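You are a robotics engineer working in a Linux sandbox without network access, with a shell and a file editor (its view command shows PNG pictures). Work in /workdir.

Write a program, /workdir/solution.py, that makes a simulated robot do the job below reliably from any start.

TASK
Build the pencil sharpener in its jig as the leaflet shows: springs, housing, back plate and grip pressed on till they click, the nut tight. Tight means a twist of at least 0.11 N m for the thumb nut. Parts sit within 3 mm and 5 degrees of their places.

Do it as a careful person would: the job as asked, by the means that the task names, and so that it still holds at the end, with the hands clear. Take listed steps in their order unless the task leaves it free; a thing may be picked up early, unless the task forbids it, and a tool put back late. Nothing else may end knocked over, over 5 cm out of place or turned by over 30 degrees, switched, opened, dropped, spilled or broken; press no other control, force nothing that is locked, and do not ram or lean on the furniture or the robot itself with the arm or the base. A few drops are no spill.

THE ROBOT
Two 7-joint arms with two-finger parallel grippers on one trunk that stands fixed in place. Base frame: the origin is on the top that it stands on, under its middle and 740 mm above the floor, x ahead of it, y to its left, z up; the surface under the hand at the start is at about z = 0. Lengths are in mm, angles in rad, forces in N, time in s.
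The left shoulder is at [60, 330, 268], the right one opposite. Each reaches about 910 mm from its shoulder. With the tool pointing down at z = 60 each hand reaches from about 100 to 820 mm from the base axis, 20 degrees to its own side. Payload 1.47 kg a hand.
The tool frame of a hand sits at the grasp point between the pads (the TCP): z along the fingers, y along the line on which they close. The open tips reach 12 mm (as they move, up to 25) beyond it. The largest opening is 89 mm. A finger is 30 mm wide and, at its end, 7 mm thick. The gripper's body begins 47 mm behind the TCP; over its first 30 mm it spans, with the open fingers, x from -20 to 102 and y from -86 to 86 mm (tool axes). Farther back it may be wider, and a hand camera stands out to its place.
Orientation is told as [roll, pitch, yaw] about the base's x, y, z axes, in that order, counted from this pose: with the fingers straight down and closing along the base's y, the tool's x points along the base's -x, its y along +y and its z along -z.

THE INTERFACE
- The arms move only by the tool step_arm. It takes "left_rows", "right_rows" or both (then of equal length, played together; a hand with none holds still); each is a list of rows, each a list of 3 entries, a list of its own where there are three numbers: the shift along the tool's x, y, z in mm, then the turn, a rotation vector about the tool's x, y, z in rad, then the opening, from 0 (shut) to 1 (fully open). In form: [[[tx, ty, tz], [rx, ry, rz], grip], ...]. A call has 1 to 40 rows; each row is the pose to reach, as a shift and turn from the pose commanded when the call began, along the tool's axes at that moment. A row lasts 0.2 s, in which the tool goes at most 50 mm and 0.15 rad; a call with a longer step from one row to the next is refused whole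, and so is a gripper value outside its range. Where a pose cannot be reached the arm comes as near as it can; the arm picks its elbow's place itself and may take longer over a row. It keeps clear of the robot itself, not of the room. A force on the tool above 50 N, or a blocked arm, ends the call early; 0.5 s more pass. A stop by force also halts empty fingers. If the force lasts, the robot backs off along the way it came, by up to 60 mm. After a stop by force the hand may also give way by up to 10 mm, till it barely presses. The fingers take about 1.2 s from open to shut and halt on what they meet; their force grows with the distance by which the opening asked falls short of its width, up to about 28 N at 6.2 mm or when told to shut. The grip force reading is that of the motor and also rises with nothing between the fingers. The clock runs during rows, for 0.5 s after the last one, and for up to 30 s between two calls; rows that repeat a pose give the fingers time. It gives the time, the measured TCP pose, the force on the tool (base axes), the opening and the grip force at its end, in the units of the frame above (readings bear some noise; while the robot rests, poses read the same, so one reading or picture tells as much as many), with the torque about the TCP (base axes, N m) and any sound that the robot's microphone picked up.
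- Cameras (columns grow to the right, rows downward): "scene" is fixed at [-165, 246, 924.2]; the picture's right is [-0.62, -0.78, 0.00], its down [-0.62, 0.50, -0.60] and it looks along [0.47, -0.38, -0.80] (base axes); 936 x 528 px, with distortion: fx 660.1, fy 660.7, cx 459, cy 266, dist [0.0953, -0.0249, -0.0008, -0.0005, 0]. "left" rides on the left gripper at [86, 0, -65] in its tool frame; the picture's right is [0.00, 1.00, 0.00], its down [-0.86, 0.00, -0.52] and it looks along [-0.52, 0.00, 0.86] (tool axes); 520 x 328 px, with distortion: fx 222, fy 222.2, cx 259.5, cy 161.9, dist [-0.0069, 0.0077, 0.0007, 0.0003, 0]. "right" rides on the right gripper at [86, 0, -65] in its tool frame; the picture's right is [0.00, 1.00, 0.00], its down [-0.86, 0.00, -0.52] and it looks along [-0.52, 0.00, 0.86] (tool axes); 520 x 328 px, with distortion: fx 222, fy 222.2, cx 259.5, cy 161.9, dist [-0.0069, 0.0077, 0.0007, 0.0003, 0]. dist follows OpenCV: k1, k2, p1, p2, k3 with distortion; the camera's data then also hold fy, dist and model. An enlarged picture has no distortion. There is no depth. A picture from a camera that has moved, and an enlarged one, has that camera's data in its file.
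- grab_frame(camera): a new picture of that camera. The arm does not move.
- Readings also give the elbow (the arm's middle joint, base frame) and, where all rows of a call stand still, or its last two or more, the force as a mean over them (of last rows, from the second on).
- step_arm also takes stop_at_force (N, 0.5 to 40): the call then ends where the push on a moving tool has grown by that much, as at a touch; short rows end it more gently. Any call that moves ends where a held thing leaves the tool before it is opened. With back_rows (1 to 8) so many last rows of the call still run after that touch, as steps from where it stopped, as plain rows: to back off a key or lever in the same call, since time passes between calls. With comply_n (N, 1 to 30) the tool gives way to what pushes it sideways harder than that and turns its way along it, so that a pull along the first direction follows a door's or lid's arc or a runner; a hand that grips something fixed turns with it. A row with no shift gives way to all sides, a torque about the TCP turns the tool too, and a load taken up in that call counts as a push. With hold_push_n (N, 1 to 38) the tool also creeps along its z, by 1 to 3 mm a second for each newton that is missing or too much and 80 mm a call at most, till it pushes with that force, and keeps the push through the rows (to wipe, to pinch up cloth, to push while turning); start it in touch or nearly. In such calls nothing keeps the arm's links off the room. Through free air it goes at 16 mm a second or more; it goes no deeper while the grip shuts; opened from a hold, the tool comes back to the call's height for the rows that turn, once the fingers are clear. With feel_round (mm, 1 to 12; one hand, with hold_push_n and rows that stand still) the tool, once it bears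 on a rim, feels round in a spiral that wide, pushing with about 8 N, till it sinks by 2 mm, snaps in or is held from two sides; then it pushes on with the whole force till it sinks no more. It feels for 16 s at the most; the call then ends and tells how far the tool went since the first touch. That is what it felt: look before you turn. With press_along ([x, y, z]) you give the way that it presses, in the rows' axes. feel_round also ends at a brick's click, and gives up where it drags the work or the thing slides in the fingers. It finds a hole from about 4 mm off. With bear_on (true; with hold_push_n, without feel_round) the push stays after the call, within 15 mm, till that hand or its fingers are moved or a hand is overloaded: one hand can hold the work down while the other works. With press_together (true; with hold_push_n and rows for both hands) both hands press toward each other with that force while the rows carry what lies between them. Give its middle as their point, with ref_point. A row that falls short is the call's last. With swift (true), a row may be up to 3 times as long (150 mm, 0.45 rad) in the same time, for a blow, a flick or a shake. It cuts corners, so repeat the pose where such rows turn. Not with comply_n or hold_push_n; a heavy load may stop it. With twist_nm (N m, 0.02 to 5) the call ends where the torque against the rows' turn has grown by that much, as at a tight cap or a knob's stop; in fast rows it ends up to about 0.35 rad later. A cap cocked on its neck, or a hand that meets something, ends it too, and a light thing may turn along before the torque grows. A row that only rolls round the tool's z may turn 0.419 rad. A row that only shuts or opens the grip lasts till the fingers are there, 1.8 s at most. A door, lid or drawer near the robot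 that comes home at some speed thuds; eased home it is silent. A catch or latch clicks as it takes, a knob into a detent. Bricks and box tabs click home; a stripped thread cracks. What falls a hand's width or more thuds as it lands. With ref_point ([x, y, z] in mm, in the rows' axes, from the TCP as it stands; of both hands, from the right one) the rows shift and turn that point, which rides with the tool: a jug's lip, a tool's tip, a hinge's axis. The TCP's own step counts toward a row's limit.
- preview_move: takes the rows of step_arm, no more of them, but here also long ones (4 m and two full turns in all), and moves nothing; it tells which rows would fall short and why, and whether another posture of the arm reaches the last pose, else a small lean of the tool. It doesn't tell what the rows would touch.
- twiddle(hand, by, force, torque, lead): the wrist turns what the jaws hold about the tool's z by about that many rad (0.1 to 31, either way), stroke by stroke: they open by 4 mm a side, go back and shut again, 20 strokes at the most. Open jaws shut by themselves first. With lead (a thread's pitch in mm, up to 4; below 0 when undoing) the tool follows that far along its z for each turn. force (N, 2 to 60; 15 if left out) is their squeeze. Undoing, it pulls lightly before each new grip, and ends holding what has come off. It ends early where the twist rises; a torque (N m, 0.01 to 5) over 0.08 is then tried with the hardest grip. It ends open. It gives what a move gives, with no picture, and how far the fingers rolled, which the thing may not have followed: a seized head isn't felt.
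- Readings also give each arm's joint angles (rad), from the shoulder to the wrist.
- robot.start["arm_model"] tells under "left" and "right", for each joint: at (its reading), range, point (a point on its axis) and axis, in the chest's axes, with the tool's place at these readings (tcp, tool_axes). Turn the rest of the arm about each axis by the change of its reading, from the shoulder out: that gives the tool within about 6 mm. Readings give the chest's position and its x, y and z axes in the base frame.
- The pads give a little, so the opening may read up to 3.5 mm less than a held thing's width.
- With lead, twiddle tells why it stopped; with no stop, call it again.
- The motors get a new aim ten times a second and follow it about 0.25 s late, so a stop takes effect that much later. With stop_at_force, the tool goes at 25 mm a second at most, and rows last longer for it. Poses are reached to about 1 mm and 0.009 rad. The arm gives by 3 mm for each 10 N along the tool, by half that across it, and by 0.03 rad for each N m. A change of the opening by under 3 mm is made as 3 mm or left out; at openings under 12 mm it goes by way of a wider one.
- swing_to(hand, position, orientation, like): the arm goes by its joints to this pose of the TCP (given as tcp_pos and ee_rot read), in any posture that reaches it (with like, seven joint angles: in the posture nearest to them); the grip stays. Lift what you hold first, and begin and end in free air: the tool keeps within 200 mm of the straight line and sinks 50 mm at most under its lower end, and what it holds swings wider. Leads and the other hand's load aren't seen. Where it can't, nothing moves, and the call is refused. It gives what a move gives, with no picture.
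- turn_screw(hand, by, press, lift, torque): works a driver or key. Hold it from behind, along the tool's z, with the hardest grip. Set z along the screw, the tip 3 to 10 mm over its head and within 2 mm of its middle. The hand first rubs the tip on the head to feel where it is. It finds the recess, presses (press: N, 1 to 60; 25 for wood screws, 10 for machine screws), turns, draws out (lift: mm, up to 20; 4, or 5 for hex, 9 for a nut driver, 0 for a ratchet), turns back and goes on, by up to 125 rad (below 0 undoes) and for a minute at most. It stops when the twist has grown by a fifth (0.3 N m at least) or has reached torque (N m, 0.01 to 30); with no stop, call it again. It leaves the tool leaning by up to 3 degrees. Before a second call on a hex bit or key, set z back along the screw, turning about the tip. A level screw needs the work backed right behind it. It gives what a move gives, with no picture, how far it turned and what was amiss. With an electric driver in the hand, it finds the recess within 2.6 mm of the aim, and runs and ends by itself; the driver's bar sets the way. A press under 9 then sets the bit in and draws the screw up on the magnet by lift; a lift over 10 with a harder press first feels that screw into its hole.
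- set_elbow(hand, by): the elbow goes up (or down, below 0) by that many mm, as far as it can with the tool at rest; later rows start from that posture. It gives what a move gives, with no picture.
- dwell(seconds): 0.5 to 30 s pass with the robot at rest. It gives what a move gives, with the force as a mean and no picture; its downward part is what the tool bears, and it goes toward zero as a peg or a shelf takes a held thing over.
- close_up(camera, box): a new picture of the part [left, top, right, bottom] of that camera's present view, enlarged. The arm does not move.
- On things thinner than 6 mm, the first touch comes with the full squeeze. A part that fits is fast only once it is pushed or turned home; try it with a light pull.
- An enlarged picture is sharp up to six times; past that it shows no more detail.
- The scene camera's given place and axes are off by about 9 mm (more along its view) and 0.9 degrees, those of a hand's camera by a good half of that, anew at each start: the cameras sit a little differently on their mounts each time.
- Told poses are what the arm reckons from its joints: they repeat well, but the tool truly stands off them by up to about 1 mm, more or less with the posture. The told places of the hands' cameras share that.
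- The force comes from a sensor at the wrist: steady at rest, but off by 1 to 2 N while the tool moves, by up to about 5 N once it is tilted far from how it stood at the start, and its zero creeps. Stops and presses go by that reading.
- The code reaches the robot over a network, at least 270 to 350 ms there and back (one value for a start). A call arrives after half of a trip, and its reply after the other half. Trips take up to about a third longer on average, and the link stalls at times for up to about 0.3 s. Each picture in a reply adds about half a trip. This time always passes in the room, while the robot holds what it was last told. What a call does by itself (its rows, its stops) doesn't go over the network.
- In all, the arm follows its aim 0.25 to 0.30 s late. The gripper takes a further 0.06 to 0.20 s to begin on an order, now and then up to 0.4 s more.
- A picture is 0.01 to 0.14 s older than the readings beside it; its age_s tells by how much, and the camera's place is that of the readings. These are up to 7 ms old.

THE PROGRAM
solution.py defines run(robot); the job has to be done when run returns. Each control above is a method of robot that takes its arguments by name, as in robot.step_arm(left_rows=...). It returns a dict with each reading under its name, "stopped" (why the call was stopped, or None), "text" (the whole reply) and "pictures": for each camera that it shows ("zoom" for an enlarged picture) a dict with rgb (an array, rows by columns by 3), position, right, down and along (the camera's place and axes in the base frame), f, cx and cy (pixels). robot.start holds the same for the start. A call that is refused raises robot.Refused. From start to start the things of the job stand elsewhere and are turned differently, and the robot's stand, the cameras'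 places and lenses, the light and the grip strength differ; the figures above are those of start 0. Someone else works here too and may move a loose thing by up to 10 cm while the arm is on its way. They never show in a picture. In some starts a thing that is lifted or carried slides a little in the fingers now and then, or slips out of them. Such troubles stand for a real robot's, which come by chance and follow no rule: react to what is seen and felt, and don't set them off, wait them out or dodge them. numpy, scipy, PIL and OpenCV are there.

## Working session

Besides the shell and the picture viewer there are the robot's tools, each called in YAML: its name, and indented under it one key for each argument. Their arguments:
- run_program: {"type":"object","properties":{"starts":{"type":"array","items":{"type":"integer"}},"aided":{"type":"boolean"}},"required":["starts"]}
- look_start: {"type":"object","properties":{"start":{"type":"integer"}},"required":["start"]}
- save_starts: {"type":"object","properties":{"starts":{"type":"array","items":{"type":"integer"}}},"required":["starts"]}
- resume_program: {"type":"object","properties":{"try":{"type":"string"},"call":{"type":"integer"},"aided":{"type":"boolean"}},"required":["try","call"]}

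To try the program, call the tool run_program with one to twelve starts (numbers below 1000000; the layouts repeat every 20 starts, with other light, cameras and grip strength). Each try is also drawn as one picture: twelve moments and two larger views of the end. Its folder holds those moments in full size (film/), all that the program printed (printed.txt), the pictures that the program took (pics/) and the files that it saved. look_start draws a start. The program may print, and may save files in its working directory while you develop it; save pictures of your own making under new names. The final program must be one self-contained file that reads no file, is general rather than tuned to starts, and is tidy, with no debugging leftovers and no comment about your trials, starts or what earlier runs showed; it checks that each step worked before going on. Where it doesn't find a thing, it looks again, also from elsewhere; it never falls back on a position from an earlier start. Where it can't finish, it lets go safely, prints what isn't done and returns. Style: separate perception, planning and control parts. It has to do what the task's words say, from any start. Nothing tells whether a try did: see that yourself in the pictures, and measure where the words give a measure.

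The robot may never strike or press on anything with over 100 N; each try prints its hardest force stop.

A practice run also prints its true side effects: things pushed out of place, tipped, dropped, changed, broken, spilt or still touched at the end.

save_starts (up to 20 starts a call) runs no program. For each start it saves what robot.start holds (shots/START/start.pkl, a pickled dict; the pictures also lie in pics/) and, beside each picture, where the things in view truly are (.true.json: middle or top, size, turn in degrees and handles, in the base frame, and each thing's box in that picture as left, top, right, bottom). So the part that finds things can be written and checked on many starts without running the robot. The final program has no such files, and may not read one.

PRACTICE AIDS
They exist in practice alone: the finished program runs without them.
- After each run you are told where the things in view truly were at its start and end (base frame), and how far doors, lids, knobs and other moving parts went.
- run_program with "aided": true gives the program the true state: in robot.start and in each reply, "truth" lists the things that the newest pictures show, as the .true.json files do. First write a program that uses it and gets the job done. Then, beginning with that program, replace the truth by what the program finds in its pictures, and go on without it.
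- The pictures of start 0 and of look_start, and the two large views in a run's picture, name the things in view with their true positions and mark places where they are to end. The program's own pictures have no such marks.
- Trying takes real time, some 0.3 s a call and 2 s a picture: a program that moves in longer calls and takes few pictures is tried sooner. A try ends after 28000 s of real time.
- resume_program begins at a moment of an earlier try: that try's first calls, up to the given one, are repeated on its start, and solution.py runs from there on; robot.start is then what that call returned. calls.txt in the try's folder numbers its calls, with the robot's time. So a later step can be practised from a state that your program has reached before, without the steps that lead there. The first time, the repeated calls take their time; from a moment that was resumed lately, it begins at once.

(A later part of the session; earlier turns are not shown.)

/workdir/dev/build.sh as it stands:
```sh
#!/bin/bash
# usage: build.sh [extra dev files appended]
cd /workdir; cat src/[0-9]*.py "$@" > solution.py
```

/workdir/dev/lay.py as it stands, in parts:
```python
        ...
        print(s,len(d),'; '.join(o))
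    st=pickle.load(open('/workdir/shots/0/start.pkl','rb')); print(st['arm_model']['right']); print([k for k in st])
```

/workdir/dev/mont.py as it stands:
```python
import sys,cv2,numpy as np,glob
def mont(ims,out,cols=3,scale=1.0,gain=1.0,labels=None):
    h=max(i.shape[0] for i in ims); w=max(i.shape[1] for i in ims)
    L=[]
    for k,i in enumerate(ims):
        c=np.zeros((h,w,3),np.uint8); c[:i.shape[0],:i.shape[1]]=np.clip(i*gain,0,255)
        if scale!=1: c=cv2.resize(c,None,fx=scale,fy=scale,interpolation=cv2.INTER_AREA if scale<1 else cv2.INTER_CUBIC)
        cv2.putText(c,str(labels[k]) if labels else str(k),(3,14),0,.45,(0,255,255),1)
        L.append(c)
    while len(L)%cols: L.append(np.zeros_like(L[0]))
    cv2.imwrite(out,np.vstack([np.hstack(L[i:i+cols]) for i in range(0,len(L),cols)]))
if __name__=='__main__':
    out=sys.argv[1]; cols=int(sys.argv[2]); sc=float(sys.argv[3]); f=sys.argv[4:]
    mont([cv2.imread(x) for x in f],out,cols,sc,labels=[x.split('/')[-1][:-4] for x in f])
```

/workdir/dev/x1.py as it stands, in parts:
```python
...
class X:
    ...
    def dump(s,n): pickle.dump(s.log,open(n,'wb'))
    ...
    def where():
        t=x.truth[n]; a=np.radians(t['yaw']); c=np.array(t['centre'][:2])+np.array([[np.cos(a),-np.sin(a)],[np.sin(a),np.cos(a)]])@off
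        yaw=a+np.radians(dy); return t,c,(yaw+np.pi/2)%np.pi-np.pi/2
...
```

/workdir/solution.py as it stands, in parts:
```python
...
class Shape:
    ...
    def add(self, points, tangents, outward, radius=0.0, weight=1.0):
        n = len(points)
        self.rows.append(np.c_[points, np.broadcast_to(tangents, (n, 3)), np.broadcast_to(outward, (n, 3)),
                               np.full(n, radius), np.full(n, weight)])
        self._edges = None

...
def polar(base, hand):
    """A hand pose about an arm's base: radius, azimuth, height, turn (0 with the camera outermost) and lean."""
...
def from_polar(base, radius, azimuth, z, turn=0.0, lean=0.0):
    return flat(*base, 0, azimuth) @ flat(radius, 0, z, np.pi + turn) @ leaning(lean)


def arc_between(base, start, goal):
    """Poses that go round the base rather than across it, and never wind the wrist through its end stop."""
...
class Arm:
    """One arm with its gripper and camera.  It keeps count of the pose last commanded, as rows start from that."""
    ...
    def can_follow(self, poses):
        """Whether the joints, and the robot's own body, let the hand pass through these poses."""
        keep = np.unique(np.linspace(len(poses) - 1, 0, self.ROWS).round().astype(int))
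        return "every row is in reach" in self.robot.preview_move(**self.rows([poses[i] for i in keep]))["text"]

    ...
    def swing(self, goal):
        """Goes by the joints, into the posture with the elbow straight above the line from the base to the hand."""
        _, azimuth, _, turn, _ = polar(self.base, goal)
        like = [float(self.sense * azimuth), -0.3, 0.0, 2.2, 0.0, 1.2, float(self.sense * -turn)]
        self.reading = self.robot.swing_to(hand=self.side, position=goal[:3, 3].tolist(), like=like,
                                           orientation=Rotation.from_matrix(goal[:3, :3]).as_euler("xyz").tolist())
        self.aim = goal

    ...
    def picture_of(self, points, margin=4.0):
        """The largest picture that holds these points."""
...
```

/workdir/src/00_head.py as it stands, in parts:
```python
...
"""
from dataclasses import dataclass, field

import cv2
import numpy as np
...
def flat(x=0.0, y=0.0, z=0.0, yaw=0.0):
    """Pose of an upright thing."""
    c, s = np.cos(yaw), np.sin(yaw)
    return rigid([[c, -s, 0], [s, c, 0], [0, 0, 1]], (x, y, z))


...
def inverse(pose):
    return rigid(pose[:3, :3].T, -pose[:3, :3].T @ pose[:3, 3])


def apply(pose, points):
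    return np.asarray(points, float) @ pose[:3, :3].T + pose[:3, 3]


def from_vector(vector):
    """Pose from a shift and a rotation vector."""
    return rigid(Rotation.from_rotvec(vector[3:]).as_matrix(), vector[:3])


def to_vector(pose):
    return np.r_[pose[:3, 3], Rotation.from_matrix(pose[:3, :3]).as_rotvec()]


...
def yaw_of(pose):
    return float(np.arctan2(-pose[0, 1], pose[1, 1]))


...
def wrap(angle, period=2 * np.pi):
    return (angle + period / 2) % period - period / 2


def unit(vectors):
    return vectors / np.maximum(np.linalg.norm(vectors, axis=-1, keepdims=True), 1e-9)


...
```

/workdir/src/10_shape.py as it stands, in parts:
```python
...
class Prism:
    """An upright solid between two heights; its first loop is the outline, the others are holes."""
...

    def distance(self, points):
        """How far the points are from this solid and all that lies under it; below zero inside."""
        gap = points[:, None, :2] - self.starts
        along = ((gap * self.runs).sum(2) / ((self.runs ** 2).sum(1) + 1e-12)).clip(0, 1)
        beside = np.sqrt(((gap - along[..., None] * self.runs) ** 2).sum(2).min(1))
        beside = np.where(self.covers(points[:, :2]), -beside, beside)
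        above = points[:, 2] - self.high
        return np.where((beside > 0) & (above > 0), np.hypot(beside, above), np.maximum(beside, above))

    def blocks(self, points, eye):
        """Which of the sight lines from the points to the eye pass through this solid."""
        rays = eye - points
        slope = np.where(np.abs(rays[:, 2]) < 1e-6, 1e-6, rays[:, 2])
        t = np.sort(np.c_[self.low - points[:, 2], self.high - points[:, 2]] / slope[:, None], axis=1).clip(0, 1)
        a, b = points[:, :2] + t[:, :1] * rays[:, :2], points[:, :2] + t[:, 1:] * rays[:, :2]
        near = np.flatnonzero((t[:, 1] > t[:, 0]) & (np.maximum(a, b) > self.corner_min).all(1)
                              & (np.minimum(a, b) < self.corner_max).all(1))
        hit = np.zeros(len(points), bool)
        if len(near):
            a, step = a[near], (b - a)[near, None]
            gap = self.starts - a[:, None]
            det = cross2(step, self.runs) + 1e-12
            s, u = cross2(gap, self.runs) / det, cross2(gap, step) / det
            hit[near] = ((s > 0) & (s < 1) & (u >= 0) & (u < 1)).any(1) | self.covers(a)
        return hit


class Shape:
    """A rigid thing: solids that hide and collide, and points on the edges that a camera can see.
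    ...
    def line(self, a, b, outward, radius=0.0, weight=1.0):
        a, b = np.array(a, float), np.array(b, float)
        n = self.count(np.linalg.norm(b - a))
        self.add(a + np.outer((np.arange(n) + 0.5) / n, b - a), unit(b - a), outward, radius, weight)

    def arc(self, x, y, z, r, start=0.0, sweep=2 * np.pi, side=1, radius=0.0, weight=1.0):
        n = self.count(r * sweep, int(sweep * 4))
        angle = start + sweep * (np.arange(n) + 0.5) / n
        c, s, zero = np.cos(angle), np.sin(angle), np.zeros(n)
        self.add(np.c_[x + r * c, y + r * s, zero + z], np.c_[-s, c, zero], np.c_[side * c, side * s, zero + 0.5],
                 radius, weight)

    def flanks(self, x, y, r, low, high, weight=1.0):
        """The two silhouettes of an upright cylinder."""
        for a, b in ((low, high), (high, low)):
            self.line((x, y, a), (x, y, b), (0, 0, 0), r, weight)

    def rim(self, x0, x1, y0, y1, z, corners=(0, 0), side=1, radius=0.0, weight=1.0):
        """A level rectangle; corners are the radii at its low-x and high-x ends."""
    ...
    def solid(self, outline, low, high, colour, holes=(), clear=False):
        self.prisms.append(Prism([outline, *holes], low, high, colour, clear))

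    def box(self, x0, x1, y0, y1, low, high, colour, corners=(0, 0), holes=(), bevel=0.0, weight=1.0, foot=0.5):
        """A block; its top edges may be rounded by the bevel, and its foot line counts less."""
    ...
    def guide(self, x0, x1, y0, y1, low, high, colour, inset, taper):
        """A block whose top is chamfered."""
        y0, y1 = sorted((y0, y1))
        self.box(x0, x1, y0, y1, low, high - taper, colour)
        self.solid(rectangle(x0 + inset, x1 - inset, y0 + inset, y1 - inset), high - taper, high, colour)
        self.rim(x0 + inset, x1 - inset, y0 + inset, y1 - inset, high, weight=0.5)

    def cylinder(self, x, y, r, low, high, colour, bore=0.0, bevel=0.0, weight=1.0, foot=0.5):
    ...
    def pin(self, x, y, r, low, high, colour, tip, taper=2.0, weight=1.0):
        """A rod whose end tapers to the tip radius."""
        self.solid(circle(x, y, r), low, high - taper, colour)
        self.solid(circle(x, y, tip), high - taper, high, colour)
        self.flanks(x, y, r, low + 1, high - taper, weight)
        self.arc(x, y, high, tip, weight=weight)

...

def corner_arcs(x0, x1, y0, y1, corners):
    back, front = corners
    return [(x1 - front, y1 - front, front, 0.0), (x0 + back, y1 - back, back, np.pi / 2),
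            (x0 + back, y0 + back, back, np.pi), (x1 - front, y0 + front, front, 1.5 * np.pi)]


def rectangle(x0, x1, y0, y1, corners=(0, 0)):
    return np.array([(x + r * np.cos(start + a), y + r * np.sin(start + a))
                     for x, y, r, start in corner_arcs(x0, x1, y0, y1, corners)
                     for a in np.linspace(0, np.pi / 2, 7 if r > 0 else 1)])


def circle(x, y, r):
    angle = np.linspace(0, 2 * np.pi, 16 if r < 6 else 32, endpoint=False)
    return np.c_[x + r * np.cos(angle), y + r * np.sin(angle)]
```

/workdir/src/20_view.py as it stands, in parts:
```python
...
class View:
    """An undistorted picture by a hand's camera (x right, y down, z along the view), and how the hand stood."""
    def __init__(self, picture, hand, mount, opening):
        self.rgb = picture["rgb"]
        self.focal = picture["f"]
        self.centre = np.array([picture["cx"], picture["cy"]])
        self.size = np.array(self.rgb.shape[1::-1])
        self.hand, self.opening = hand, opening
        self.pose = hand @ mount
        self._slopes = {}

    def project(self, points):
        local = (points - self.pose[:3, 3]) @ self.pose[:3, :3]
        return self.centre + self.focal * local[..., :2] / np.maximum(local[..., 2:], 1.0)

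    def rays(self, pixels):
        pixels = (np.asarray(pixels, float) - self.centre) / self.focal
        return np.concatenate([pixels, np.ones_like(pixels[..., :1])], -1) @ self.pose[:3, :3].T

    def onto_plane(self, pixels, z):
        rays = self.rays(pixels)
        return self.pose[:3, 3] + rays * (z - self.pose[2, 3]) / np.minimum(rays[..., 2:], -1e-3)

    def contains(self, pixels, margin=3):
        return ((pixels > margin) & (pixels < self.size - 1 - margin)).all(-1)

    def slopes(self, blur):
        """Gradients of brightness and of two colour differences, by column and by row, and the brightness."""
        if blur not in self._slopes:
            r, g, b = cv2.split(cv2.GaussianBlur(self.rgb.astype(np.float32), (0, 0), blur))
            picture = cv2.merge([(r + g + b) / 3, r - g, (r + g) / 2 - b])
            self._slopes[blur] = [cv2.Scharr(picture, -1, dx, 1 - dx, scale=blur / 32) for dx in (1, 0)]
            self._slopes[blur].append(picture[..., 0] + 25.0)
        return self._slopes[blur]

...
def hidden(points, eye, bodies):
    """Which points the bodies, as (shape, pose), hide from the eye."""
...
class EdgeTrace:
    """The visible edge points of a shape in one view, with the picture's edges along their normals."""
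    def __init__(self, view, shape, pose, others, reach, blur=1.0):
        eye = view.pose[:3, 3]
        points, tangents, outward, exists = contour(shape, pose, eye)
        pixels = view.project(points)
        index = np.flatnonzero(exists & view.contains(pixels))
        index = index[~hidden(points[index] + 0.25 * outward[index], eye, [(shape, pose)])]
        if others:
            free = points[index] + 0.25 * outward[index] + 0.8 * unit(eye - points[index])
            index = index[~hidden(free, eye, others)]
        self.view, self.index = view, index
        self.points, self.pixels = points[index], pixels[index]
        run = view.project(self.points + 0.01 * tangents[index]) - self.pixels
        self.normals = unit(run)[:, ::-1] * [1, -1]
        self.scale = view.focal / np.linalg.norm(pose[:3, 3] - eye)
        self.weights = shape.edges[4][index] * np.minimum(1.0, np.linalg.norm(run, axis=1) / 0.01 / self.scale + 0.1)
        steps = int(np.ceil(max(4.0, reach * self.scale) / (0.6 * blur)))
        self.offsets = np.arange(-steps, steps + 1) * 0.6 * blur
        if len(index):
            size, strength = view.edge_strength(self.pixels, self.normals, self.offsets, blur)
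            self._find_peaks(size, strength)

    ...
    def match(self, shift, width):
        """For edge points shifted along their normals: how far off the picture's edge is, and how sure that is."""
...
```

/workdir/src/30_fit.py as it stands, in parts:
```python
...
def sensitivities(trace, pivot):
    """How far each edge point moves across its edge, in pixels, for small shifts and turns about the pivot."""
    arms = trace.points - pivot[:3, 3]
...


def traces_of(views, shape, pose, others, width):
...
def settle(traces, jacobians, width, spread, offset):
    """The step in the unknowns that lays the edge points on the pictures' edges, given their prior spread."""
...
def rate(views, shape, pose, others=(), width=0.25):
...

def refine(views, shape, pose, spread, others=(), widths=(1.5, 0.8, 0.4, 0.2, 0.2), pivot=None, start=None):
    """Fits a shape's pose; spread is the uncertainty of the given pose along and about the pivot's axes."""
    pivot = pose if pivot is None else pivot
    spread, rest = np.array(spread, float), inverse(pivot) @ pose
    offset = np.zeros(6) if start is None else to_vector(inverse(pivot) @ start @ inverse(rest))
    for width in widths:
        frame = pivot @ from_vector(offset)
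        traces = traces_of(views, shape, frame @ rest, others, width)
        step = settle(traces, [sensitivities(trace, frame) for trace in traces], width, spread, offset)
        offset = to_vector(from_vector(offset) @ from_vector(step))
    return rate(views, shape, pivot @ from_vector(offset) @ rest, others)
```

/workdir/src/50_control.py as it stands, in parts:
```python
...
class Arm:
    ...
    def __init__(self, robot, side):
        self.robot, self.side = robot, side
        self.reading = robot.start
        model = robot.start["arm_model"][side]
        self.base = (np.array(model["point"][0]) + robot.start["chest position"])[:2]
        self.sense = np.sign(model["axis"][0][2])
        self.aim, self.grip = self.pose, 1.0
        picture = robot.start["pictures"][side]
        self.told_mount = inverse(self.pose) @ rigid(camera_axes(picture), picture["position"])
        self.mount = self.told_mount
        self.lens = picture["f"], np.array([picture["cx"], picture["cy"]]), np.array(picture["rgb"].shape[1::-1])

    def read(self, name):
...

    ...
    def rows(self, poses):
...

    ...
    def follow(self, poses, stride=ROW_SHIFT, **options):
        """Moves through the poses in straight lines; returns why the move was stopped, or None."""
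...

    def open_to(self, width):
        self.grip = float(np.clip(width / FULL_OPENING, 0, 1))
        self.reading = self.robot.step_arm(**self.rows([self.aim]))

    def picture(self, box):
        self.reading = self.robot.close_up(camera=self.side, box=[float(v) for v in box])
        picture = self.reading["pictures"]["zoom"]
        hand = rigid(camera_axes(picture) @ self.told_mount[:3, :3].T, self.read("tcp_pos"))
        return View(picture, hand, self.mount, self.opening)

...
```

```bash
cd /workdir; python3 - <<'E'
import re
s=open('src/10_shape.py').read()
a=s.index('    def distance(self, points):'); b=s.index('    def blocks(self, points, eye):')
s=s[:a]+s[b:]
s=s.replace('''def corner_arcs(''','''def joined(bodies):
    """One shape made of several upright ones, given as (shape, pose)."""
    whole = Shape()
    for shape, pose in bodies:
        pose = flat(*pose[:3, 3], yaw_of(pose))
        turn, (x, y, z) = pose[:3, :3].T, pose[:3, 3]
        points, tangents, outward, radius, weight = shape.edges
        whole.rows.append(np.c_[apply(pose, points), tangents @ turn, outward @ turn, radius, weight])
        whole.prisms += [Prism([loop @ turn[:2, :2] + (x, y) for loop in p.loops], p.low + z, p.high + z, p.colour, p.clear)
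                         for p in shape.prisms]
    return whole


def corner_arcs(''',1)
open('src/10_shape.py','w').write(s)
E
cat > src/15_parts.py <<'E'
BODY = (-82, 30, -29, 29)
BODY_CORNERS = (4.4, 13.5)
RODS = [(16.5, 16.5), (-16.5, -16.5)]
POSTS = [(-16.5, 16.5), (16.5, -16.5)]
ROLLER_ORBIT, CRANK_LENGTH = 10.5, 46.0


def jig_shape():
    shape = Shape(1.2)
    shape.box(-96, 54, -45, 45, 0, 10, "dark", corners=(4, 4), bevel=0.9)
    shape.box(-85.5, -29.5, -34, 34, 10, 22.5, "grey")
    shape.guide(-29.5, -23.5, -20, 20, 10, 15.5, "grey", 1.0, 1.5)
    for side in (1, -1):
        shape.box(-38, -14, side * 45, side * 67, 0, 3, "dark")
        shape.guide(6, 22, side * 23.5, side * 35.5, 10, 22.5, "grey", 1.0, 1.5)
        shape.guide(23.5, 29.5, side * 16, side * 22, 10, 15.5, "grey", 1.0, 1.5)
        for x0, x1, y0, y1 in ((-78, -66, 29.5, 35.5), (6, 18, 29.5, 35.5), (-88.5, -82.5, 12, 24), (30.5, 34.5, 16, 22)):
            shape.guide(x0, x1, side * y0, side * y1, 10, 28, "brass", 1.0, 2.0)
    return shape


def block_shape():
    shape = Shape(1.5)
    shape.box(-100, 100, -25, 25, 0, 12, "wood", corners=(4.4, 4.4), bevel=0.5)
    return shape


def chuck_shape():
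    shape = Shape(1.0)
    shape.box(-23, 23, -23, 23, 0, 12, "brass", corners=(7.5, 7.5), bevel=0.7, holes=[circle(0, 0, 5.5)])
    shape.arc(0, 0, 11.5, 5.5, side=-1)
    for side, (x, y) in zip((1, -1), RODS):
        shape.pin(x, y, 2.5, 12, 46, "steel", 1.5)
        shape.box(23, 40, side * 5, side * 13, 0, 10, "cream", bevel=1, weight=0.5)
    return shape


def front_plate_shape():
    shape = Shape(1.0)
    window, bores = (-75.5, -32.5, -23.5, 23.5), [(0, 0, 4.55)] + [(x, y, 3.1) for x, y in RODS]
    shape.box(*BODY, 0, 8, "teal", BODY_CORNERS, [rectangle(*window)] + [circle(*bore) for bore in bores], bevel=0.5)
    for z in (0, 8):
        shape.rim(*window, z, side=-1)
        for x, y, r in bores:
            shape.arc(x, y, z, r, side=-1)
    shape.cylinder(0, 0, 11, 8, 12.5, "teal", bore=8.4)
    for x, y in POSTS:
        shape.cylinder(x, y, 4, 8, 48, "teal")
        shape.pin(x, y, 2, 48, 58, "teal", 1.2)
    for lip in ((-21, 9, 24, 25.6), (-21, 9, -25.6, -24), (25, 26.6, -9, 9), (-78.6, -77, -9, 9)):
        shape.box(*lip, 8, 12, "teal", bevel=0.6, weight=0.4)
    return shape


def spring_shape():
    shape = Shape(0.5)
    shape.cylinder(0, 0, 5.25, 0, 20, "steel", weight=0.3)
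    shape.cylinder(0, 0, 5.4, 20, 29, "black", bevel=0.4)
    return shape


def drawer_shape():
    shape = Shape(1.0)
    shape.box(-21, 21, -23, 23, 0, 54, "clear")
    shape.prisms[0].clear = True
    shape.solid(rectangle(12.6, 16.7, -19.7, 19.7), 54, 54.1, "red")
    shape.rim(12.6, 16.7, -19.7, 19.7, 54.1, weight=2)
    return shape


def sleeve_shape(radius, height, bore, colour):
    shape = Shape(0.5)
    shape.cylinder(0, 0, radius, 0, height, colour, bore=bore, bevel=0.4)
    return shape


def spindle_shape():
    shape = Shape(0.6)
    shape.cylinder(0, 0, 3.5, 2, 10, "steel")
    shape.cylinder(0, 0, 8, 10, 15, "steel")
    shape.box(6.5, 14.8, -4.5, 4.5, 10.5, 14.3, "steel")
    shape.pin(ROLLER_ORBIT, 0, 2, 14.3, 40, "steel", 1.2)
    shape.cylinder(0, 0, 4, 15, 65, "steel")
    shape.box(-2.8, 2.8, -2.8, 2.8, 65, 72, "steel")
    shape.pin(0, 0, 2.5, 72, 84, "steel", 1.5, weight=0.5)
    return shape


def roller_shape():
    shape = Shape(0.5)
    shape.cylinder(0, 0, 6, 0, 22, "steel", weight=0.4)
    shape.solid(circle(0, 0, 5), 22, 28, "brass", [circle(0, 0, 2.3)])
    shape.arc(0, 0, 28, 2.3, side=-1, weight=3)
    return shape


def ring_gear_shape():
    shape = Shape(0.8)
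    shape.solid(circle(0, 0, 21), 0, 8, "cream", [circle(0, 0, 15.5)])
    shape.flanks(0, 0, 21, 0, 8)
    for z, weight in ((0, 0.5), (8, 1.0)):
        shape.arc(0, 0, z, 21, weight=weight)
    for x, y in POSTS:
        shape.cylinder(x, y, 4.7, 0, 8, "cream", bore=2.4, weight=2)
    return shape


def housing_shape():
    shape = Shape(1.5)
    inside, corners = (-79, 27, -26, 26), (1.4, 10.5)
    shape.box(*BODY, 0, 52, "red", BODY_CORNERS, [rectangle(*inside, corners)])
    for z in (0, 52):
        shape.rim(*inside, z, corners, side=-1)
    return shape


def back_plate_shape():
    shape = Shape(1.2)
    shape.box(*BODY, 3, 11, "teal", BODY_CORNERS, [circle(0, 0, 4.6)], bevel=0.6)
    shape.arc(0, 0, 11, 4.6, side=-1, weight=2)
    return shape


def crank_shape():
    shape = Shape(0.6)
    taper = np.arcsin((9 - 6) / CRANK_LENGTH)
    ends = [(0, 9, -np.pi / 2 - taper, np.pi + 2 * taper), (-CRANK_LENGTH, 6, np.pi / 2 + taper, np.pi - 2 * taper)]
    outline = [(x + r * np.cos(a), r * np.sin(a)) for x, r, start, sweep in ends for a in start + np.linspace(0, sweep, 12)]
    shape.solid(np.array(outline), 0, 8, "steel", [rectangle(-3.2, 3.2, -3.2, 3.2)])
    for z in (0, 8):
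        for x, r, start, sweep in ends:
            shape.arc(x, 0, z, r, start, sweep)
        shape.line((*outline[11], z), (*outline[12], z), (0, 1, 0.5))
        shape.line((*outline[23], z), (*outline[0], z), (0, -1, 0.5))
    for x, r, _, _ in ends:
        shape.flanks(x, 0, r, 0, 8)
    shape.rim(-3.2, 3.2, -3.2, 3.2, 8, side=-1)
    shape.pin(-CRANK_LENGTH, 0, 2.5, 8, 24, "steel", 1.5)
    return shape


def grip_shape():
    shape = Shape(0.5)
    shape.cylinder(0, 0, 7.6, 0, 16.7, "cream", foot=1)
    for r, high in ((8.6, 20), (6.5, 25)):
        shape.solid(circle(0, 0, r), 19, high, "cream")
        shape.arc(0, 0, high, r)
    return shape


def nut_shape():
    shape = Shape(0.6)
    shape.cylinder(0, 0, 12, 4, 13, "brass", weight=0.5)
    shape.arc(0, 0, 13, 2.8, side=-1, weight=3)
    return shape


@dataclass
class Grasp:
    """Where the fingers take a part: the middle between the pads, the height of the tips and the hand's heading."""
    x: float
    tip: float
    yaw: float
    width: float
    aside: float = 0.0

    def hand(self):
        """The hand's pose in the part's frame; aside puts the part that far towards the camera's edge of the pads."""
        return flat(self.x, 0, 0, self.yaw) @ flat(self.aside, 0, self.tip + finger_reach(self.width))


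def grasps(x, tip, width, yaw=0.0, ways=2, aside=0.0):
    return [Grasp(x, tip, yaw + i * 2 * np.pi / ways, width, aside) for i in range(ways)]


@dataclass(eq=False)
class Part:
    """A thing on the table, and for the sharpener's parts how it is taken and fitted.

    seat: its place in the jig's frame.  base: the part that it has to line up with.
    turns: in how many ways it looks the same when turned.  halts: heights above the seat at which it is lined up.
    """
    name: str
    shape: Shape
    seat: np.ndarray = None
    base: "Part" = None
    grasps: list = ()
    turns: int = 1
    halts: tuple = ()
    clicks: bool = False


ROUND = 24
JIG = Part("jig", jig_shape(), flat())
BLOCK = Part("pegged block", block_shape(), turns=2)
CHUCK = Part("chuck", chuck_shape(), flat(0, 0, 10), JIG, grasps(-11.75, 3, 46), 1, (21,))
FRONT = Part("front plate", front_plate_shape(), flat(0, 0, 22.5), JIG, grasps(-20, 2, 58), 1, (38,))
SPRINGS = [Part(f"spring {i + 1}", spring_shape(), flat(x, y, 30.5), CHUCK, grasps(0, 20, 10.8, -np.pi / 4), ROUND, (30,), True)
           for i, (x, y) in enumerate(RODS)]
BUSH = Part("bush", sleeve_shape(8, 14, 4.05, "brass"), flat(0, 0, 30.5), FRONT, grasps(0, 6.5, 16, np.pi / 4, aside=12.7), ROUND, (48, 8))
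DRAWER = Part("drawer", drawer_shape(), flat(-54, 0, 22.5), FRONT, grasps(0, 32, 46), 1, (16,))
SPINDLE = Part("spindle", spindle_shape(), flat(0, 0, 34.5, np.pi), BUSH, grasps(0, 46, 8), 1, (14,))
ROLLER = Part("roller", roller_shape(), flat(-ROLLER_ORBIT, 0, 49.5), SPINDLE, grasps(0, 20, 12), ROUND, (29,))
RING = Part("ring gear", ring_gear_shape(), flat(0, 0, 70.5), FRONT, grasps(0, 2, 42, -np.pi / 4), 2, (14,))
HOUSING = Part("housing", housing_shape(), flat(0, 0, 30.5), FRONT, grasps(-26, 36, 58), 1, (56, 8), True)
BACK = Part("back plate", back_plate_shape(), flat(0, 0, 79.5), HOUSING, grasps(-22, 4.5, 58), 1, (41, 7), True)
COLLAR = Part("collar", sleeve_shape(9, 8, 4.85, "black"), flat(0, 0, 90.5), SPINDLE, grasps(0, 2, 18, ways=8), ROUND, (32,))
CRANK = Part("crank", crank_shape(), flat(0, 0, 99.5), SPINDLE, grasps(-8, 2, 18), 1, (23,))
GRIP = Part("grip", grip_shape(), flat(-CRANK_LENGTH, 0, 107.5), CRANK, grasps(0, 10, 17, ways=8), ROUND, (20,), True)
NUT = Part("thumb nut", nut_shape(), flat(0, 0, 107.5), SPINDLE, grasps(0, 5, 24, ways=8), ROUND, (15,))
STEPS = [CHUCK, FRONT, *SPRINGS, BUSH, DRAWER, SPINDLE, ROLLER, RING, HOUSING, BACK, COLLAR, CRANK, GRIP, NUT]
PEGS = {SPINDLE: flat(-70, 0, 2), ROLLER: flat(-15, 0, 12), SPRINGS[0]: flat(30, 0, 12), SPRINGS[1]: flat(75, 0, 12)}

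FULL_OPENING = 88.8


def finger_reach(opening):
    """How far the tips lie beyond the TCP; the fingers swing on links."""
    return float(np.sqrt(55 ** 2 - (opening / 2 - 8.93) ** 2) - 30.04)


def hand_boxes(opening):
    """The hand as boxes (x0, x1, y0, y1, z0) in its own frame, each reaching up to the wrist."""
    tip, gap = -finger_reach(opening), opening / 2
    finger = [(-16, 16, gap, gap + 7, tip), (-8, 8, gap + 7, gap + 14, tip + 8), (-18, 18, gap, gap + 30, tip + 41),
              (-20, 20, gap, gap + 42, tip + 55)]
    return finger + [(x0, x1, -y1, -y0, z) for x0, x1, y0, y1, z in finger] + [(-102, 38, -38, 38, 47)]


def fingers_shape(opening):
    """What the fingers hide from the hand's own camera."""
    shape = Shape()
    for x0, x1, y0, y1, z in hand_boxes(opening)[:-1]:
        shape.solid(rectangle(x0, x1, y0, y1), z, 100, "black")
    return shape


E
cat >> src/30_fit.py <<'E'
def calibrate(views, shape, pose, mount):
    """Fits the camera's mount, together with the pose of a thing that it has seen with the hand at several headings."""
    spread = np.array([10, 10, 0.05, 0.002, 0.002, 0.1, 5, 5, 5, 0.01, 0.01, 0.01])
    offset = np.zeros(12)
    for width in (4, 3, 2, 1.2, 0.7, 0.4, 0.25, 0.2, 0.2):
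        frame = pose @ from_vector(offset[:6])
        traces = traces_of(views, shape, frame, (), width)
        jacobians = [np.c_[sensitivities(t, frame), -sensitivities(t, t.view.pose)] for t in traces]
        offset += settle(traces, jacobians, width, spread, offset)
        for view in views:
            view.pose = view.hand @ mount @ from_vector(offset[6:])
    return rate(views, shape, pose @ from_vector(offset[:6])), mount @ from_vector(offset[6:])


E
python3 - <<'E'
s=open('/workdir/src/20_view.py').read()
s=s.replace("        self.hand, self.opening = hand, opening\n","        self.hand, self.fingers = hand, (fingers_shape(opening), hand)\n")
s=s.replace("""        if others:
            free = points[index] + 0.25 * outward[index] + 0.8 * unit(eye - points[index])
            index = index[~hidden(free, eye, others)]
""","""        free = points[index] + 0.25 * outward[index] + 0.8 * unit(eye - points[index])
        index = index[~hidden(free, eye, [view.fingers, *others])]
""")
open('/workdir/src/20_view.py','w').write(s)
s=open('/workdir/src/50_control.py').read()
s=s.replace("""        self.reading = self.robot.close_up(camera=self.side, box=[float(v) for v in box])
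        picture = self.reading["pictures"]["zoom"]
""","""        picture = self.robot.close_up(camera=self.side, box=[float(v) for v in box])["pictures"]["zoom"]
""")
s=s.replace("""    def open_to(self""","""    def arrive(self, goal, tolerance=0.3):
        \"\"\"Comes to the pose from a little above and aside in yaw, since very small steps are not made.\"\"\"
        for _ in range(3):
            stopped = self.follow([goal @ flat(0, 0, 3.5, 0.025), goal])
            miss = to_vector(inverse(goal) @ self.pose)
            if stopped or (np.hypot(*miss[:2]) < tolerance and np.abs(miss[3:]).max() < 0.02 * tolerance):
                break
            self.aim = self.pose
        return stopped

    def open_to(self""")
open('/workdir/src/50_control.py','w').write(s)
import pickle,numpy as np,cv2
st=pickle.load(open('/workdir/shots/0/start.pkl','rb')); c=st['pictures']['scene']
for uv in [(413,308),(455,285),(508,345),(470,376)]:
    n=cv2.undistortPoints(np.array([[uv]],float),np.array([[c['f'],0,c['cx']],[0,c['fy'],c['cy']],[0,0,1]]),np.array(c['dist']))[0,0]
    r=n[0]*np.array(c['right'])+n[1]*np.array(c['down'])+np.array(c['along']); p=np.array(c['position']); print(p+r*(10-p[2])/r[2])
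E
```

```text
[354.40840927 -72.01278709  10.        ]
[ 347.51901541 -155.31193754   10.        ]
[ 203.29766826 -148.43452027   10.        ]
[198.66753853 -66.63871262  10.        ]
```

```bash
cd /workdir; cat > src/35_search.py <<'E'
class EdgeMap:
    """The edges in some views as they would lie on a level plane, at 1 mm a pixel; directions are kept as doubled angles."""

    def __init__(self, views, low, high, z):
        self.low = np.floor(low)
        size = (np.ceil(high) - self.low).astype(int)
        self.edges, seen = np.zeros((*size[::-1], 2), np.float32), np.zeros(size[::-1], np.float32)
        for view in views:
            outline = view.onto_plane(view.size * [(0, 0), (1, 0), (1, 1), (0, 1)], z)[:, :2] - self.low
            first, last = outline.min(0).clip(0, size).astype(int), outline.max(0).clip(0, size).astype(int)
            if (last - first > 8).all():
                edges, weight = self._flattened(view, self.low + first, last - first, z)
                window = np.s_[first[1]:last[1], first[0]:last[0]]
                self.edges[window] += edges * weight[..., None]
                seen[window] += weight
        self.edges /= np.maximum(seen, 0.05)[..., None]

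    @staticmethod
    def _flattened(view, corner, size, z):
        x, y = np.meshgrid(corner[0] + np.arange(size[0]), corner[1] + np.arange(size[1]))
        points = np.dstack([x, y, np.full(x.shape, z)])
        pixels = view.project(points).astype(np.float32)
        height = view.pose[2, 3] - z
        weight = (height / np.linalg.norm(points - view.pose[:3, 3], axis=2)) ** 2
        weight *= (weight > 0.2) * cv2.remap(view.clear, pixels[..., 0], pixels[..., 1], cv2.INTER_NEAREST)
        picture = cv2.GaussianBlur(view.channels, (0, 0), max(0.5, 0.4 * view.focal / height))
        picture = cv2.remap(picture, pixels[..., 0], pixels[..., 1], cv2.INTER_LINEAR, borderMode=cv2.BORDER_REPLICATE)
        picture = cv2.GaussianBlur(picture, (0, 0), 0.7)
        gx, gy = (cv2.Scharr(picture, -1, dx, 1 - dx, scale=1 / 32) for dx in (1, 0))
        doubled = np.dstack([(gx * gx - gy * gy).sum(2), (2 * gx * gy).sum(2)])
        floor = (0.025 * (picture[..., :1] + 25.0)) ** 2
        return doubled / (np.linalg.norm(doubled, axis=2, keepdims=True) + floor), weight.astype(np.float32)

    def matches(self, points, tangents, weights, period, count):
        """The best places and yaws, as (score, x, y, yaw), for a flat figure that repeats after that period."""
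        middle = (points.min(0) + points.max(0)) / 2
        radius = np.linalg.norm(points - middle, axis=1).max()
        cell = int(np.clip(round(radius / 25), 1, 4))
        rows, columns = np.array(self.edges.shape[:2]) // cell
        edges = self.edges[:rows * cell, :columns * cell].reshape(rows, cell, columns, cell, 2).mean((1, 3))
        half = int(radius / cell) + 2
        edges = cv2.copyMakeBorder(edges, half, half, half, half, cv2.BORDER_CONSTANT)
        direction, found = 2 * np.arctan2(tangents[:, 0], -tangents[:, 1]), []
        for yaw in np.arange(0, period, 2 * cell / radius) if period else [0.0]:
            turn = flat(yaw=yaw)[:2, :2]
            column, row = np.round((points - middle) @ turn.T / cell).astype(int).T + half
            figure = np.zeros((2 * half + 1, 2 * half + 1, 2), np.float32)
            np.add.at(figure, (row, column), np.c_[np.cos(direction + 2 * yaw), np.sin(direction + 2 * yaw)] * weights[:, None])
            scores = cv2.matchTemplate(edges, figure, cv2.TM_CCORR) / weights.sum()
            for _ in range(count if not period else 3):
                _, score, _, place = cv2.minMaxLoc(scores)
                cv2.circle(scores, place, max(6, half // 2), -1.0, -1)
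                centre = self.low + (np.array(place) + 0.5) * cell - 0.5
                found.append((score, centre, yaw, centre - turn @ middle))
        best = []
        for score, centre, yaw, origin in sorted(found, key=lambda match: -match[0]):
            if all(np.linalg.norm(centre - c) > radius / 2 or abs(wrap(yaw - a, period or 1)) > 0.6 for _, c, a, _ in best):
                best.append((score, centre, yaw, origin))
                if len(best) == count:
                    break
        return [(score, *origin, yaw) for score, _, yaw, origin in best]


def main_face(shape):
    """The height at which the shape has the most level edges, and those edges."""
    points, tangents, _, radius, weights = shape.edges
    heights = np.where(np.abs(tangents[:, 2]) < 0.01, points[:, 2] + radius, np.inf)
    levels = np.unique(heights[np.isfinite(heights)].round())[::-1]
    z = max(levels, key=lambda level: weights[np.abs(heights - level) < 1.6].sum())
    near = np.abs(heights - z) < 1.6
    return float(np.mean(heights[near])), points[near, :2], tangents[near, :2], weights[near]


def best_views(views, shape, pose, count):
    """The views that show most of a thing, and largest."""
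    points = apply(pose, shape.edges[0][::7])

    def worth(view):
        pixels = view.project(points)
        column, row = pixels[view.contains(pixels)].astype(int).T
        return (view.clear[row, column].sum() / len(points)) ** 2 * view.focal / np.linalg.norm(pose[:3, 3] - view.pose[:3, 3])

    worths = np.array([worth(view) for view in views])
    return [views[i] for i in np.argsort(-worths)[:count] if worths[i] > 0.05]


def search(views, shape, low, high, z=0.0, turns=1, others=(), count=6):
    """Looks for an upright thing that stands at that height within a rectangle; gives the fits, best first."""
    face, points, tangents, weights = main_face(shape)
    period = 0.0 if turns == ROUND else 2 * np.pi / turns
    fits = []
    for _, x, y, yaw in EdgeMap(views, low, high, z + face).matches(points, tangents, weights, period, count):
        pose = flat(x, y, z, yaw)
        spread = (4, 4, 0.5, 1e-4, 1e-4, 0.06 if period else 1e-4)
        fits.append(refine(best_views(views, shape, pose, 3), shape, pose, spread, others, (2.5, 1.5, 0.8, 0.6), width=0.6))
    return sorted(fits, key=lambda fit: -fit.score)


E
python3 - <<'E'
s=open('/workdir/src/20_view.py').read()
s=s.replace('''        self._slopes = {}

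''','''        self._slopes = {}

    @cached_property
    def channels(self):
        """Brightness and two colour differences."""
        r, g, b = cv2.split(self.rgb.astype(np.float32))
        return cv2.merge([(r + g + b) / 3, r - g, (r + g) / 2 - b])

    @cached_property
    def clear(self):
        """One in the picture, zero at its border and where the fingers are."""
        mask = np.zeros(self.size[::-1], np.float32)
        mask[3:-3, 3:-3] = 1
        for prism in self.fingers[0].prisms:
            corners = [(*corner, z) for corner in prism.loops[0] for z in (prism.low - 2, 60)]
            pixels = self.project(apply(self.hand, corners)).clip(-9999, 9999).astype(np.int32)
            cv2.fillConvexPoly(mask, cv2.convexHull(pixels), 0)
        return mask

''',1)
s=s.replace('''        """Gradients of brightness and of two colour differences, by column and by row, and the brightness."""
        if blur not in self._slopes:
            r, g, b = cv2.split(cv2.GaussianBlur(self.rgb.astype(np.float32), (0, 0), blur))
            picture = cv2.merge([(r + g + b) / 3, r - g, (r + g) / 2 - b])
''','''        """The channels' gradients by column and by row, and the brightness."""
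        if blur not in self._slopes:
            picture = cv2.GaussianBlur(self.channels, (0, 0), blur)
''')
open('/workdir/src/20_view.py','w').write(s)
s=open('/workdir/src/00_head.py').read()
s=s.replace("from dataclasses import dataclass, field\n","from dataclasses import dataclass\nfrom functools import cached_property\n")
open('/workdir/src/00_head.py','w').write(s)
s=open('/workdir/src/30_fit.py').read()
s=s.replace("pivot=None, start=None):","pivot=None, start=None, width=0.25):").replace("""    for width in widths:
        frame = pivot @ from_vector(offset)
        traces = traces_of(views, shape, frame @ rest, others, width)
        step = settle(traces, [sensitivities(trace, frame) for trace in traces], width, spread, offset)""","""    for stage in widths:
        frame = pivot @ from_vector(offset)
        traces = traces_of(views, shape, frame @ rest, others, stage)
        step = settle(traces, [sensitivities(trace, frame) for trace in traces], stage, spread, offset)""").replace("@ rest, others)\n","@ rest, others, width)\n")
open('/workdir/src/30_fit.py','w').write(s)
E
cat > dev/d_common.py <<'E'
import pickle,time,os
np.set_printoptions(suppress=True,linewidth=170,precision=3)
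def overlay(v,bodies,others=(),gain=1.3):
    im=np.clip(v.rgb[:,:,::-1]*gain,0,255).astype(np.uint8).copy()
    for i,(sh,po) in enumerate(bodies):
        tr=EdgeTrace(v,sh,po,list(others)+[b for j,b in enumerate(bodies) if j!=i],1.)
        q=tr.match(np.zeros(len(tr.index)),max(1.,.25*tr.scale))[2] if len(tr.index) else []
        for (x,y),k in zip(tr.pixels,q): cv2.circle(im,(int(x*8),int(y*8)),5,(0,255,0) if k>.3 else (0,0,255),-1,cv2.LINE_AA,3)
    return im
def pv(p):
    v=to_vector(p); return '[%.2f %.2f %.2f | %.3f %.3f %.3f]'%tuple(v)
def vdump(v): return dict(rgb=v.rgb,f=v.focal,cx=v.centre[0],cy=v.centre[1],hand=v.hand,opening=v.opening,mount=inverse(v.hand)@v.pose)
def vload(d): return View(d,d['hand'],d['mount'],d['opening'])
E
sed -i 's/self.hand, self.fingers = hand, (fingers_shape(opening), hand)/self.hand, self.opening, self.fingers = hand, opening, (fingers_shape(opening), hand)/' src/20_view.py
cat > dev/d_cal.py <<'E'
def run(robot):
    L,R=Arm(robot,'left'),Arm(robot,'right'); out={'survey':[],'cal':[]}
    try:
        for a in (L,R):
            p=polar(a.base,a.aim); p[0]-=40; p[2]=400; print(a.follow([from_polar(a.base,*p)]))
        L.swing(from_polar(L.base,220,-.3,620))
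        R.grip=0.
        R.swing(from_polar(R.base,380,1.0,330,0)); R.open_to(0); print(R.reading['stopped'],R.read('joint angles'))
        def tiles(): return [R.picture([u0,v0,u0+200,v0+126]) for v0 in (0,120) for u0 in (0,160,320)]
        V=[]
        for G in (flat(300,0,330,np.pi),flat(330,-330,330,np.pi),flat(330,130,330,-2.2)):
            path=arc_between(R.base,R.aim,G); print(R.can_follow(path),R.follow(path),R.read('joint angles'))
            V+=tiles()
            if len(V)==6:
                t=time.time(); f=search(V,JIG.shape,np.array([0,-400]),np.array([500,400])); print(time.time()-t,[(pv(k.pose),round(k.score,2)) for k in f]); J=f[0].pose
        out['survey']=[vdump(v) for v in V]
        R.grip=1.; C=[]
        for turn in (-2.3,-.75,.8,2.35):
            p=polar(R.base,J@flat(-21,0,150)); G=from_polar(R.base,*p[:3],turn)
            print(R.follow(arc_between(R.base,R.aim,G)),R.read('joint angles'),pv(inverse(G)@R.pose))
            C.append(R.picture_of(apply(J,JIG.shape.edges[0])))
        t=time.time(); f,m=calibrate(C,JIG.shape,flat(*J[:2,3],0.4,yaw_of(J)),R.mount); print(time.time()-t,pv(f.pose),f.score,pv(inverse(R.mount)@m),pv(m))
        out['cal']=[vdump(v) for v in C]; out['mount']=m; out['jig']=f.pose; out['told']=R.told_mount
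        for i,v in enumerate(C): cv2.imwrite(f'cal{i}.png',overlay(v,[(JIG.shape,f.pose)]))
    finally:
        pickle.dump(out,open('a.pkl','wb'))
E
dev/build.sh dev/d_common.py dev/d_cal.py; python3 -c "
exec(open('solution.py').read())
for p in [JIG,BLOCK]+STEPS: print(p.name,main_face(p.shape)[0],len(p.shape.edges[0]))"
```

```text
jig 10.0 3286
pegged block 12.0 692
chuck 11.913793103448276 841
front plate 8.06887417218543 2183
spring 1 29.0 375
spring 2 29.0 375
bush 13.861224489795918 300
drawer 54.03282442748092 654
spindle 14.779347826086955 950
roller 28.0 267
ring gear 8.0 588
housing 52.0 1008
back plate 11.0 589
collar 7.855621301775147 310
crank 8.0 631
grip 20.0 448
thumb nut 13.0 311
```

run_program:
  starts: [0]
  aided: true

```text
start 0: the program ran to its end; ended at 56 s after 37 calls; force stops 0; side effects: none; picture: runs/016_start0/film.png
truly, at the start (base frame, mm): chuck middle [200.0, -7.0, 23.0], turned -58.0 degrees; front plate middle [379.0, 164.0, 29.0], turned -106.0 degrees; bush middle [273.0, -282.0, 7.0], turned -95.0 degrees; spindle middle [336.0, -254.0, 44.0], turned -87.0 degrees; fluted roller middle [338.0, -306.0, 26.0], turned -87.0 degrees; ring gear middle [260.0, -343.0, 4.0], turned -83.0 degrees; clear drawer middle [203.0, 78.0, 27.0], turned -80.0 degrees; collar middle [144.0, -174.0, 4.0], turned -107.0 degrees; crank middle [219.0, -442.0, 12.0], turned -128.0 degrees; feed spring middle [341.0, -351.0, 27.0], turned -87.0 degrees; feed spring middle [343.0, -396.0, 27.0], turned -87.0 degrees; housing middle [225.0, 265.0, 26.0], turned -102.0 degrees; back plate middle [314.0, 9.0, 6.0], turned -16.0 degrees; crank grip middle [378.0, -509.0, 13.0], turned -99.0 degrees; leaflet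 middle [540.0, -252.0, 133.0], turned -76.0 degrees; pegged block middle [339.0, -321.0, 12.0], turned -87.0 degrees
truly, at the end (base frame, mm): chuck middle [200.0, -7.0, 23.0], turned -58.0 degrees; front plate middle [379.0, 164.0, 29.0], turned -106.0 degrees; bush middle [273.0, -282.0, 7.0], turned -95.0 degrees; spindle middle [336.0, -254.0, 44.0], turned -87.0 degrees; fluted roller middle [338.0, -306.0, 26.0], turned -87.0 degrees; ring gear middle [260.0, -343.0, 4.0], turned -83.0 degrees; clear drawer middle [203.0, 78.0, 27.0], turned -80.0 degrees; collar middle [144.0, -174.0, 4.0], turned -107.0 degrees; crank middle [219.0, -442.0, 12.0], turned -128.0 degrees; feed spring middle [341.0, -351.0, 27.0], turned -87.0 degrees; feed spring middle [343.0, -396.0, 27.0], turned -87.0 degrees; housing middle [225.0, 265.0, 26.0], turned -102.0 degrees; back plate middle [314.0, 9.0, 6.0], turned -16.0 degrees; crank grip middle [378.0, -509.0, 13.0], turned -99.0 degrees; pegged block middle [339.0, -321.0, 12.0], turned -87.0 degrees; leaflet middle [540.0, -252.0, 133.0], turned -76.0 degrees
None
None
None [ 0.969 -0.337  0.028  2.089  0.007  1.388 -0.007]
True None [ 0.801 -0.241  0.122  1.998  0.03   1.386  0.915]
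1.6347041130065918 [('[299.56 -113.09 3.95 | -0.000 0.000 -0.001]', 0.66), ('[257.53 -113.18 3.77 | 0.000 -0.000 -3.141]', 0.27), ('[309.91 -164.62 0.38 | -0.000 0.000 -1.569]', 0.2), ('[237.39 284.18 0.39 | -0.000 0.000 -0.221]', 0.18), ('[308.71 -121.25 -0.97 | -0.000 -0.000 1.534]', 0.18), ('[197.14 295.00 0.69 | 0.000 0.000 2.895]', 0.16)]
True None [ 0.532 -0.778 -0.344  2.347 -0.241  1.545  0.286]
True None [ 1.002  0.194  0.042  1.508 -0.01   1.442  0.106]
None [ 0.789 -0.464 -0.01   2.709 -0.002  0.895  2.3  ] [0.24 -0.55 -0.05 | -0.000 -0.003 -0.000]
None [ 1.077 -0.482 -0.295  2.702 -0.169  0.911  0.888] [-0.06 -0.67 0.35 | -0.000 -0.002 -0.000]
None [ 1.374 -0.548 -0.585  2.695 -0.365  0.949 -0.508] [-0.17 0.24 -0.15 | 0.002 -0.002 0.003]
None [ 1.67  -0.693 -0.859  2.672 -0.592  1.051 -1.868] [0.33 0.47 -0.05 | 0.000 0.000 0.001]
1.2058484554290771 [296.28 -119.77 0.40 | 0.001 -0.001 0.008] 0.6806892779372977 [10.56 -0.12 4.07 | -0.004 -0.005 -0.011] [-85.42 10.59 61.04 | 1.898 1.921 0.527]
```

```bash
cd /workdir; python3 dev/mont.py pics/m.png 2 1.2 runs/016_start0/cal?.png
```

```text
(no output)
```

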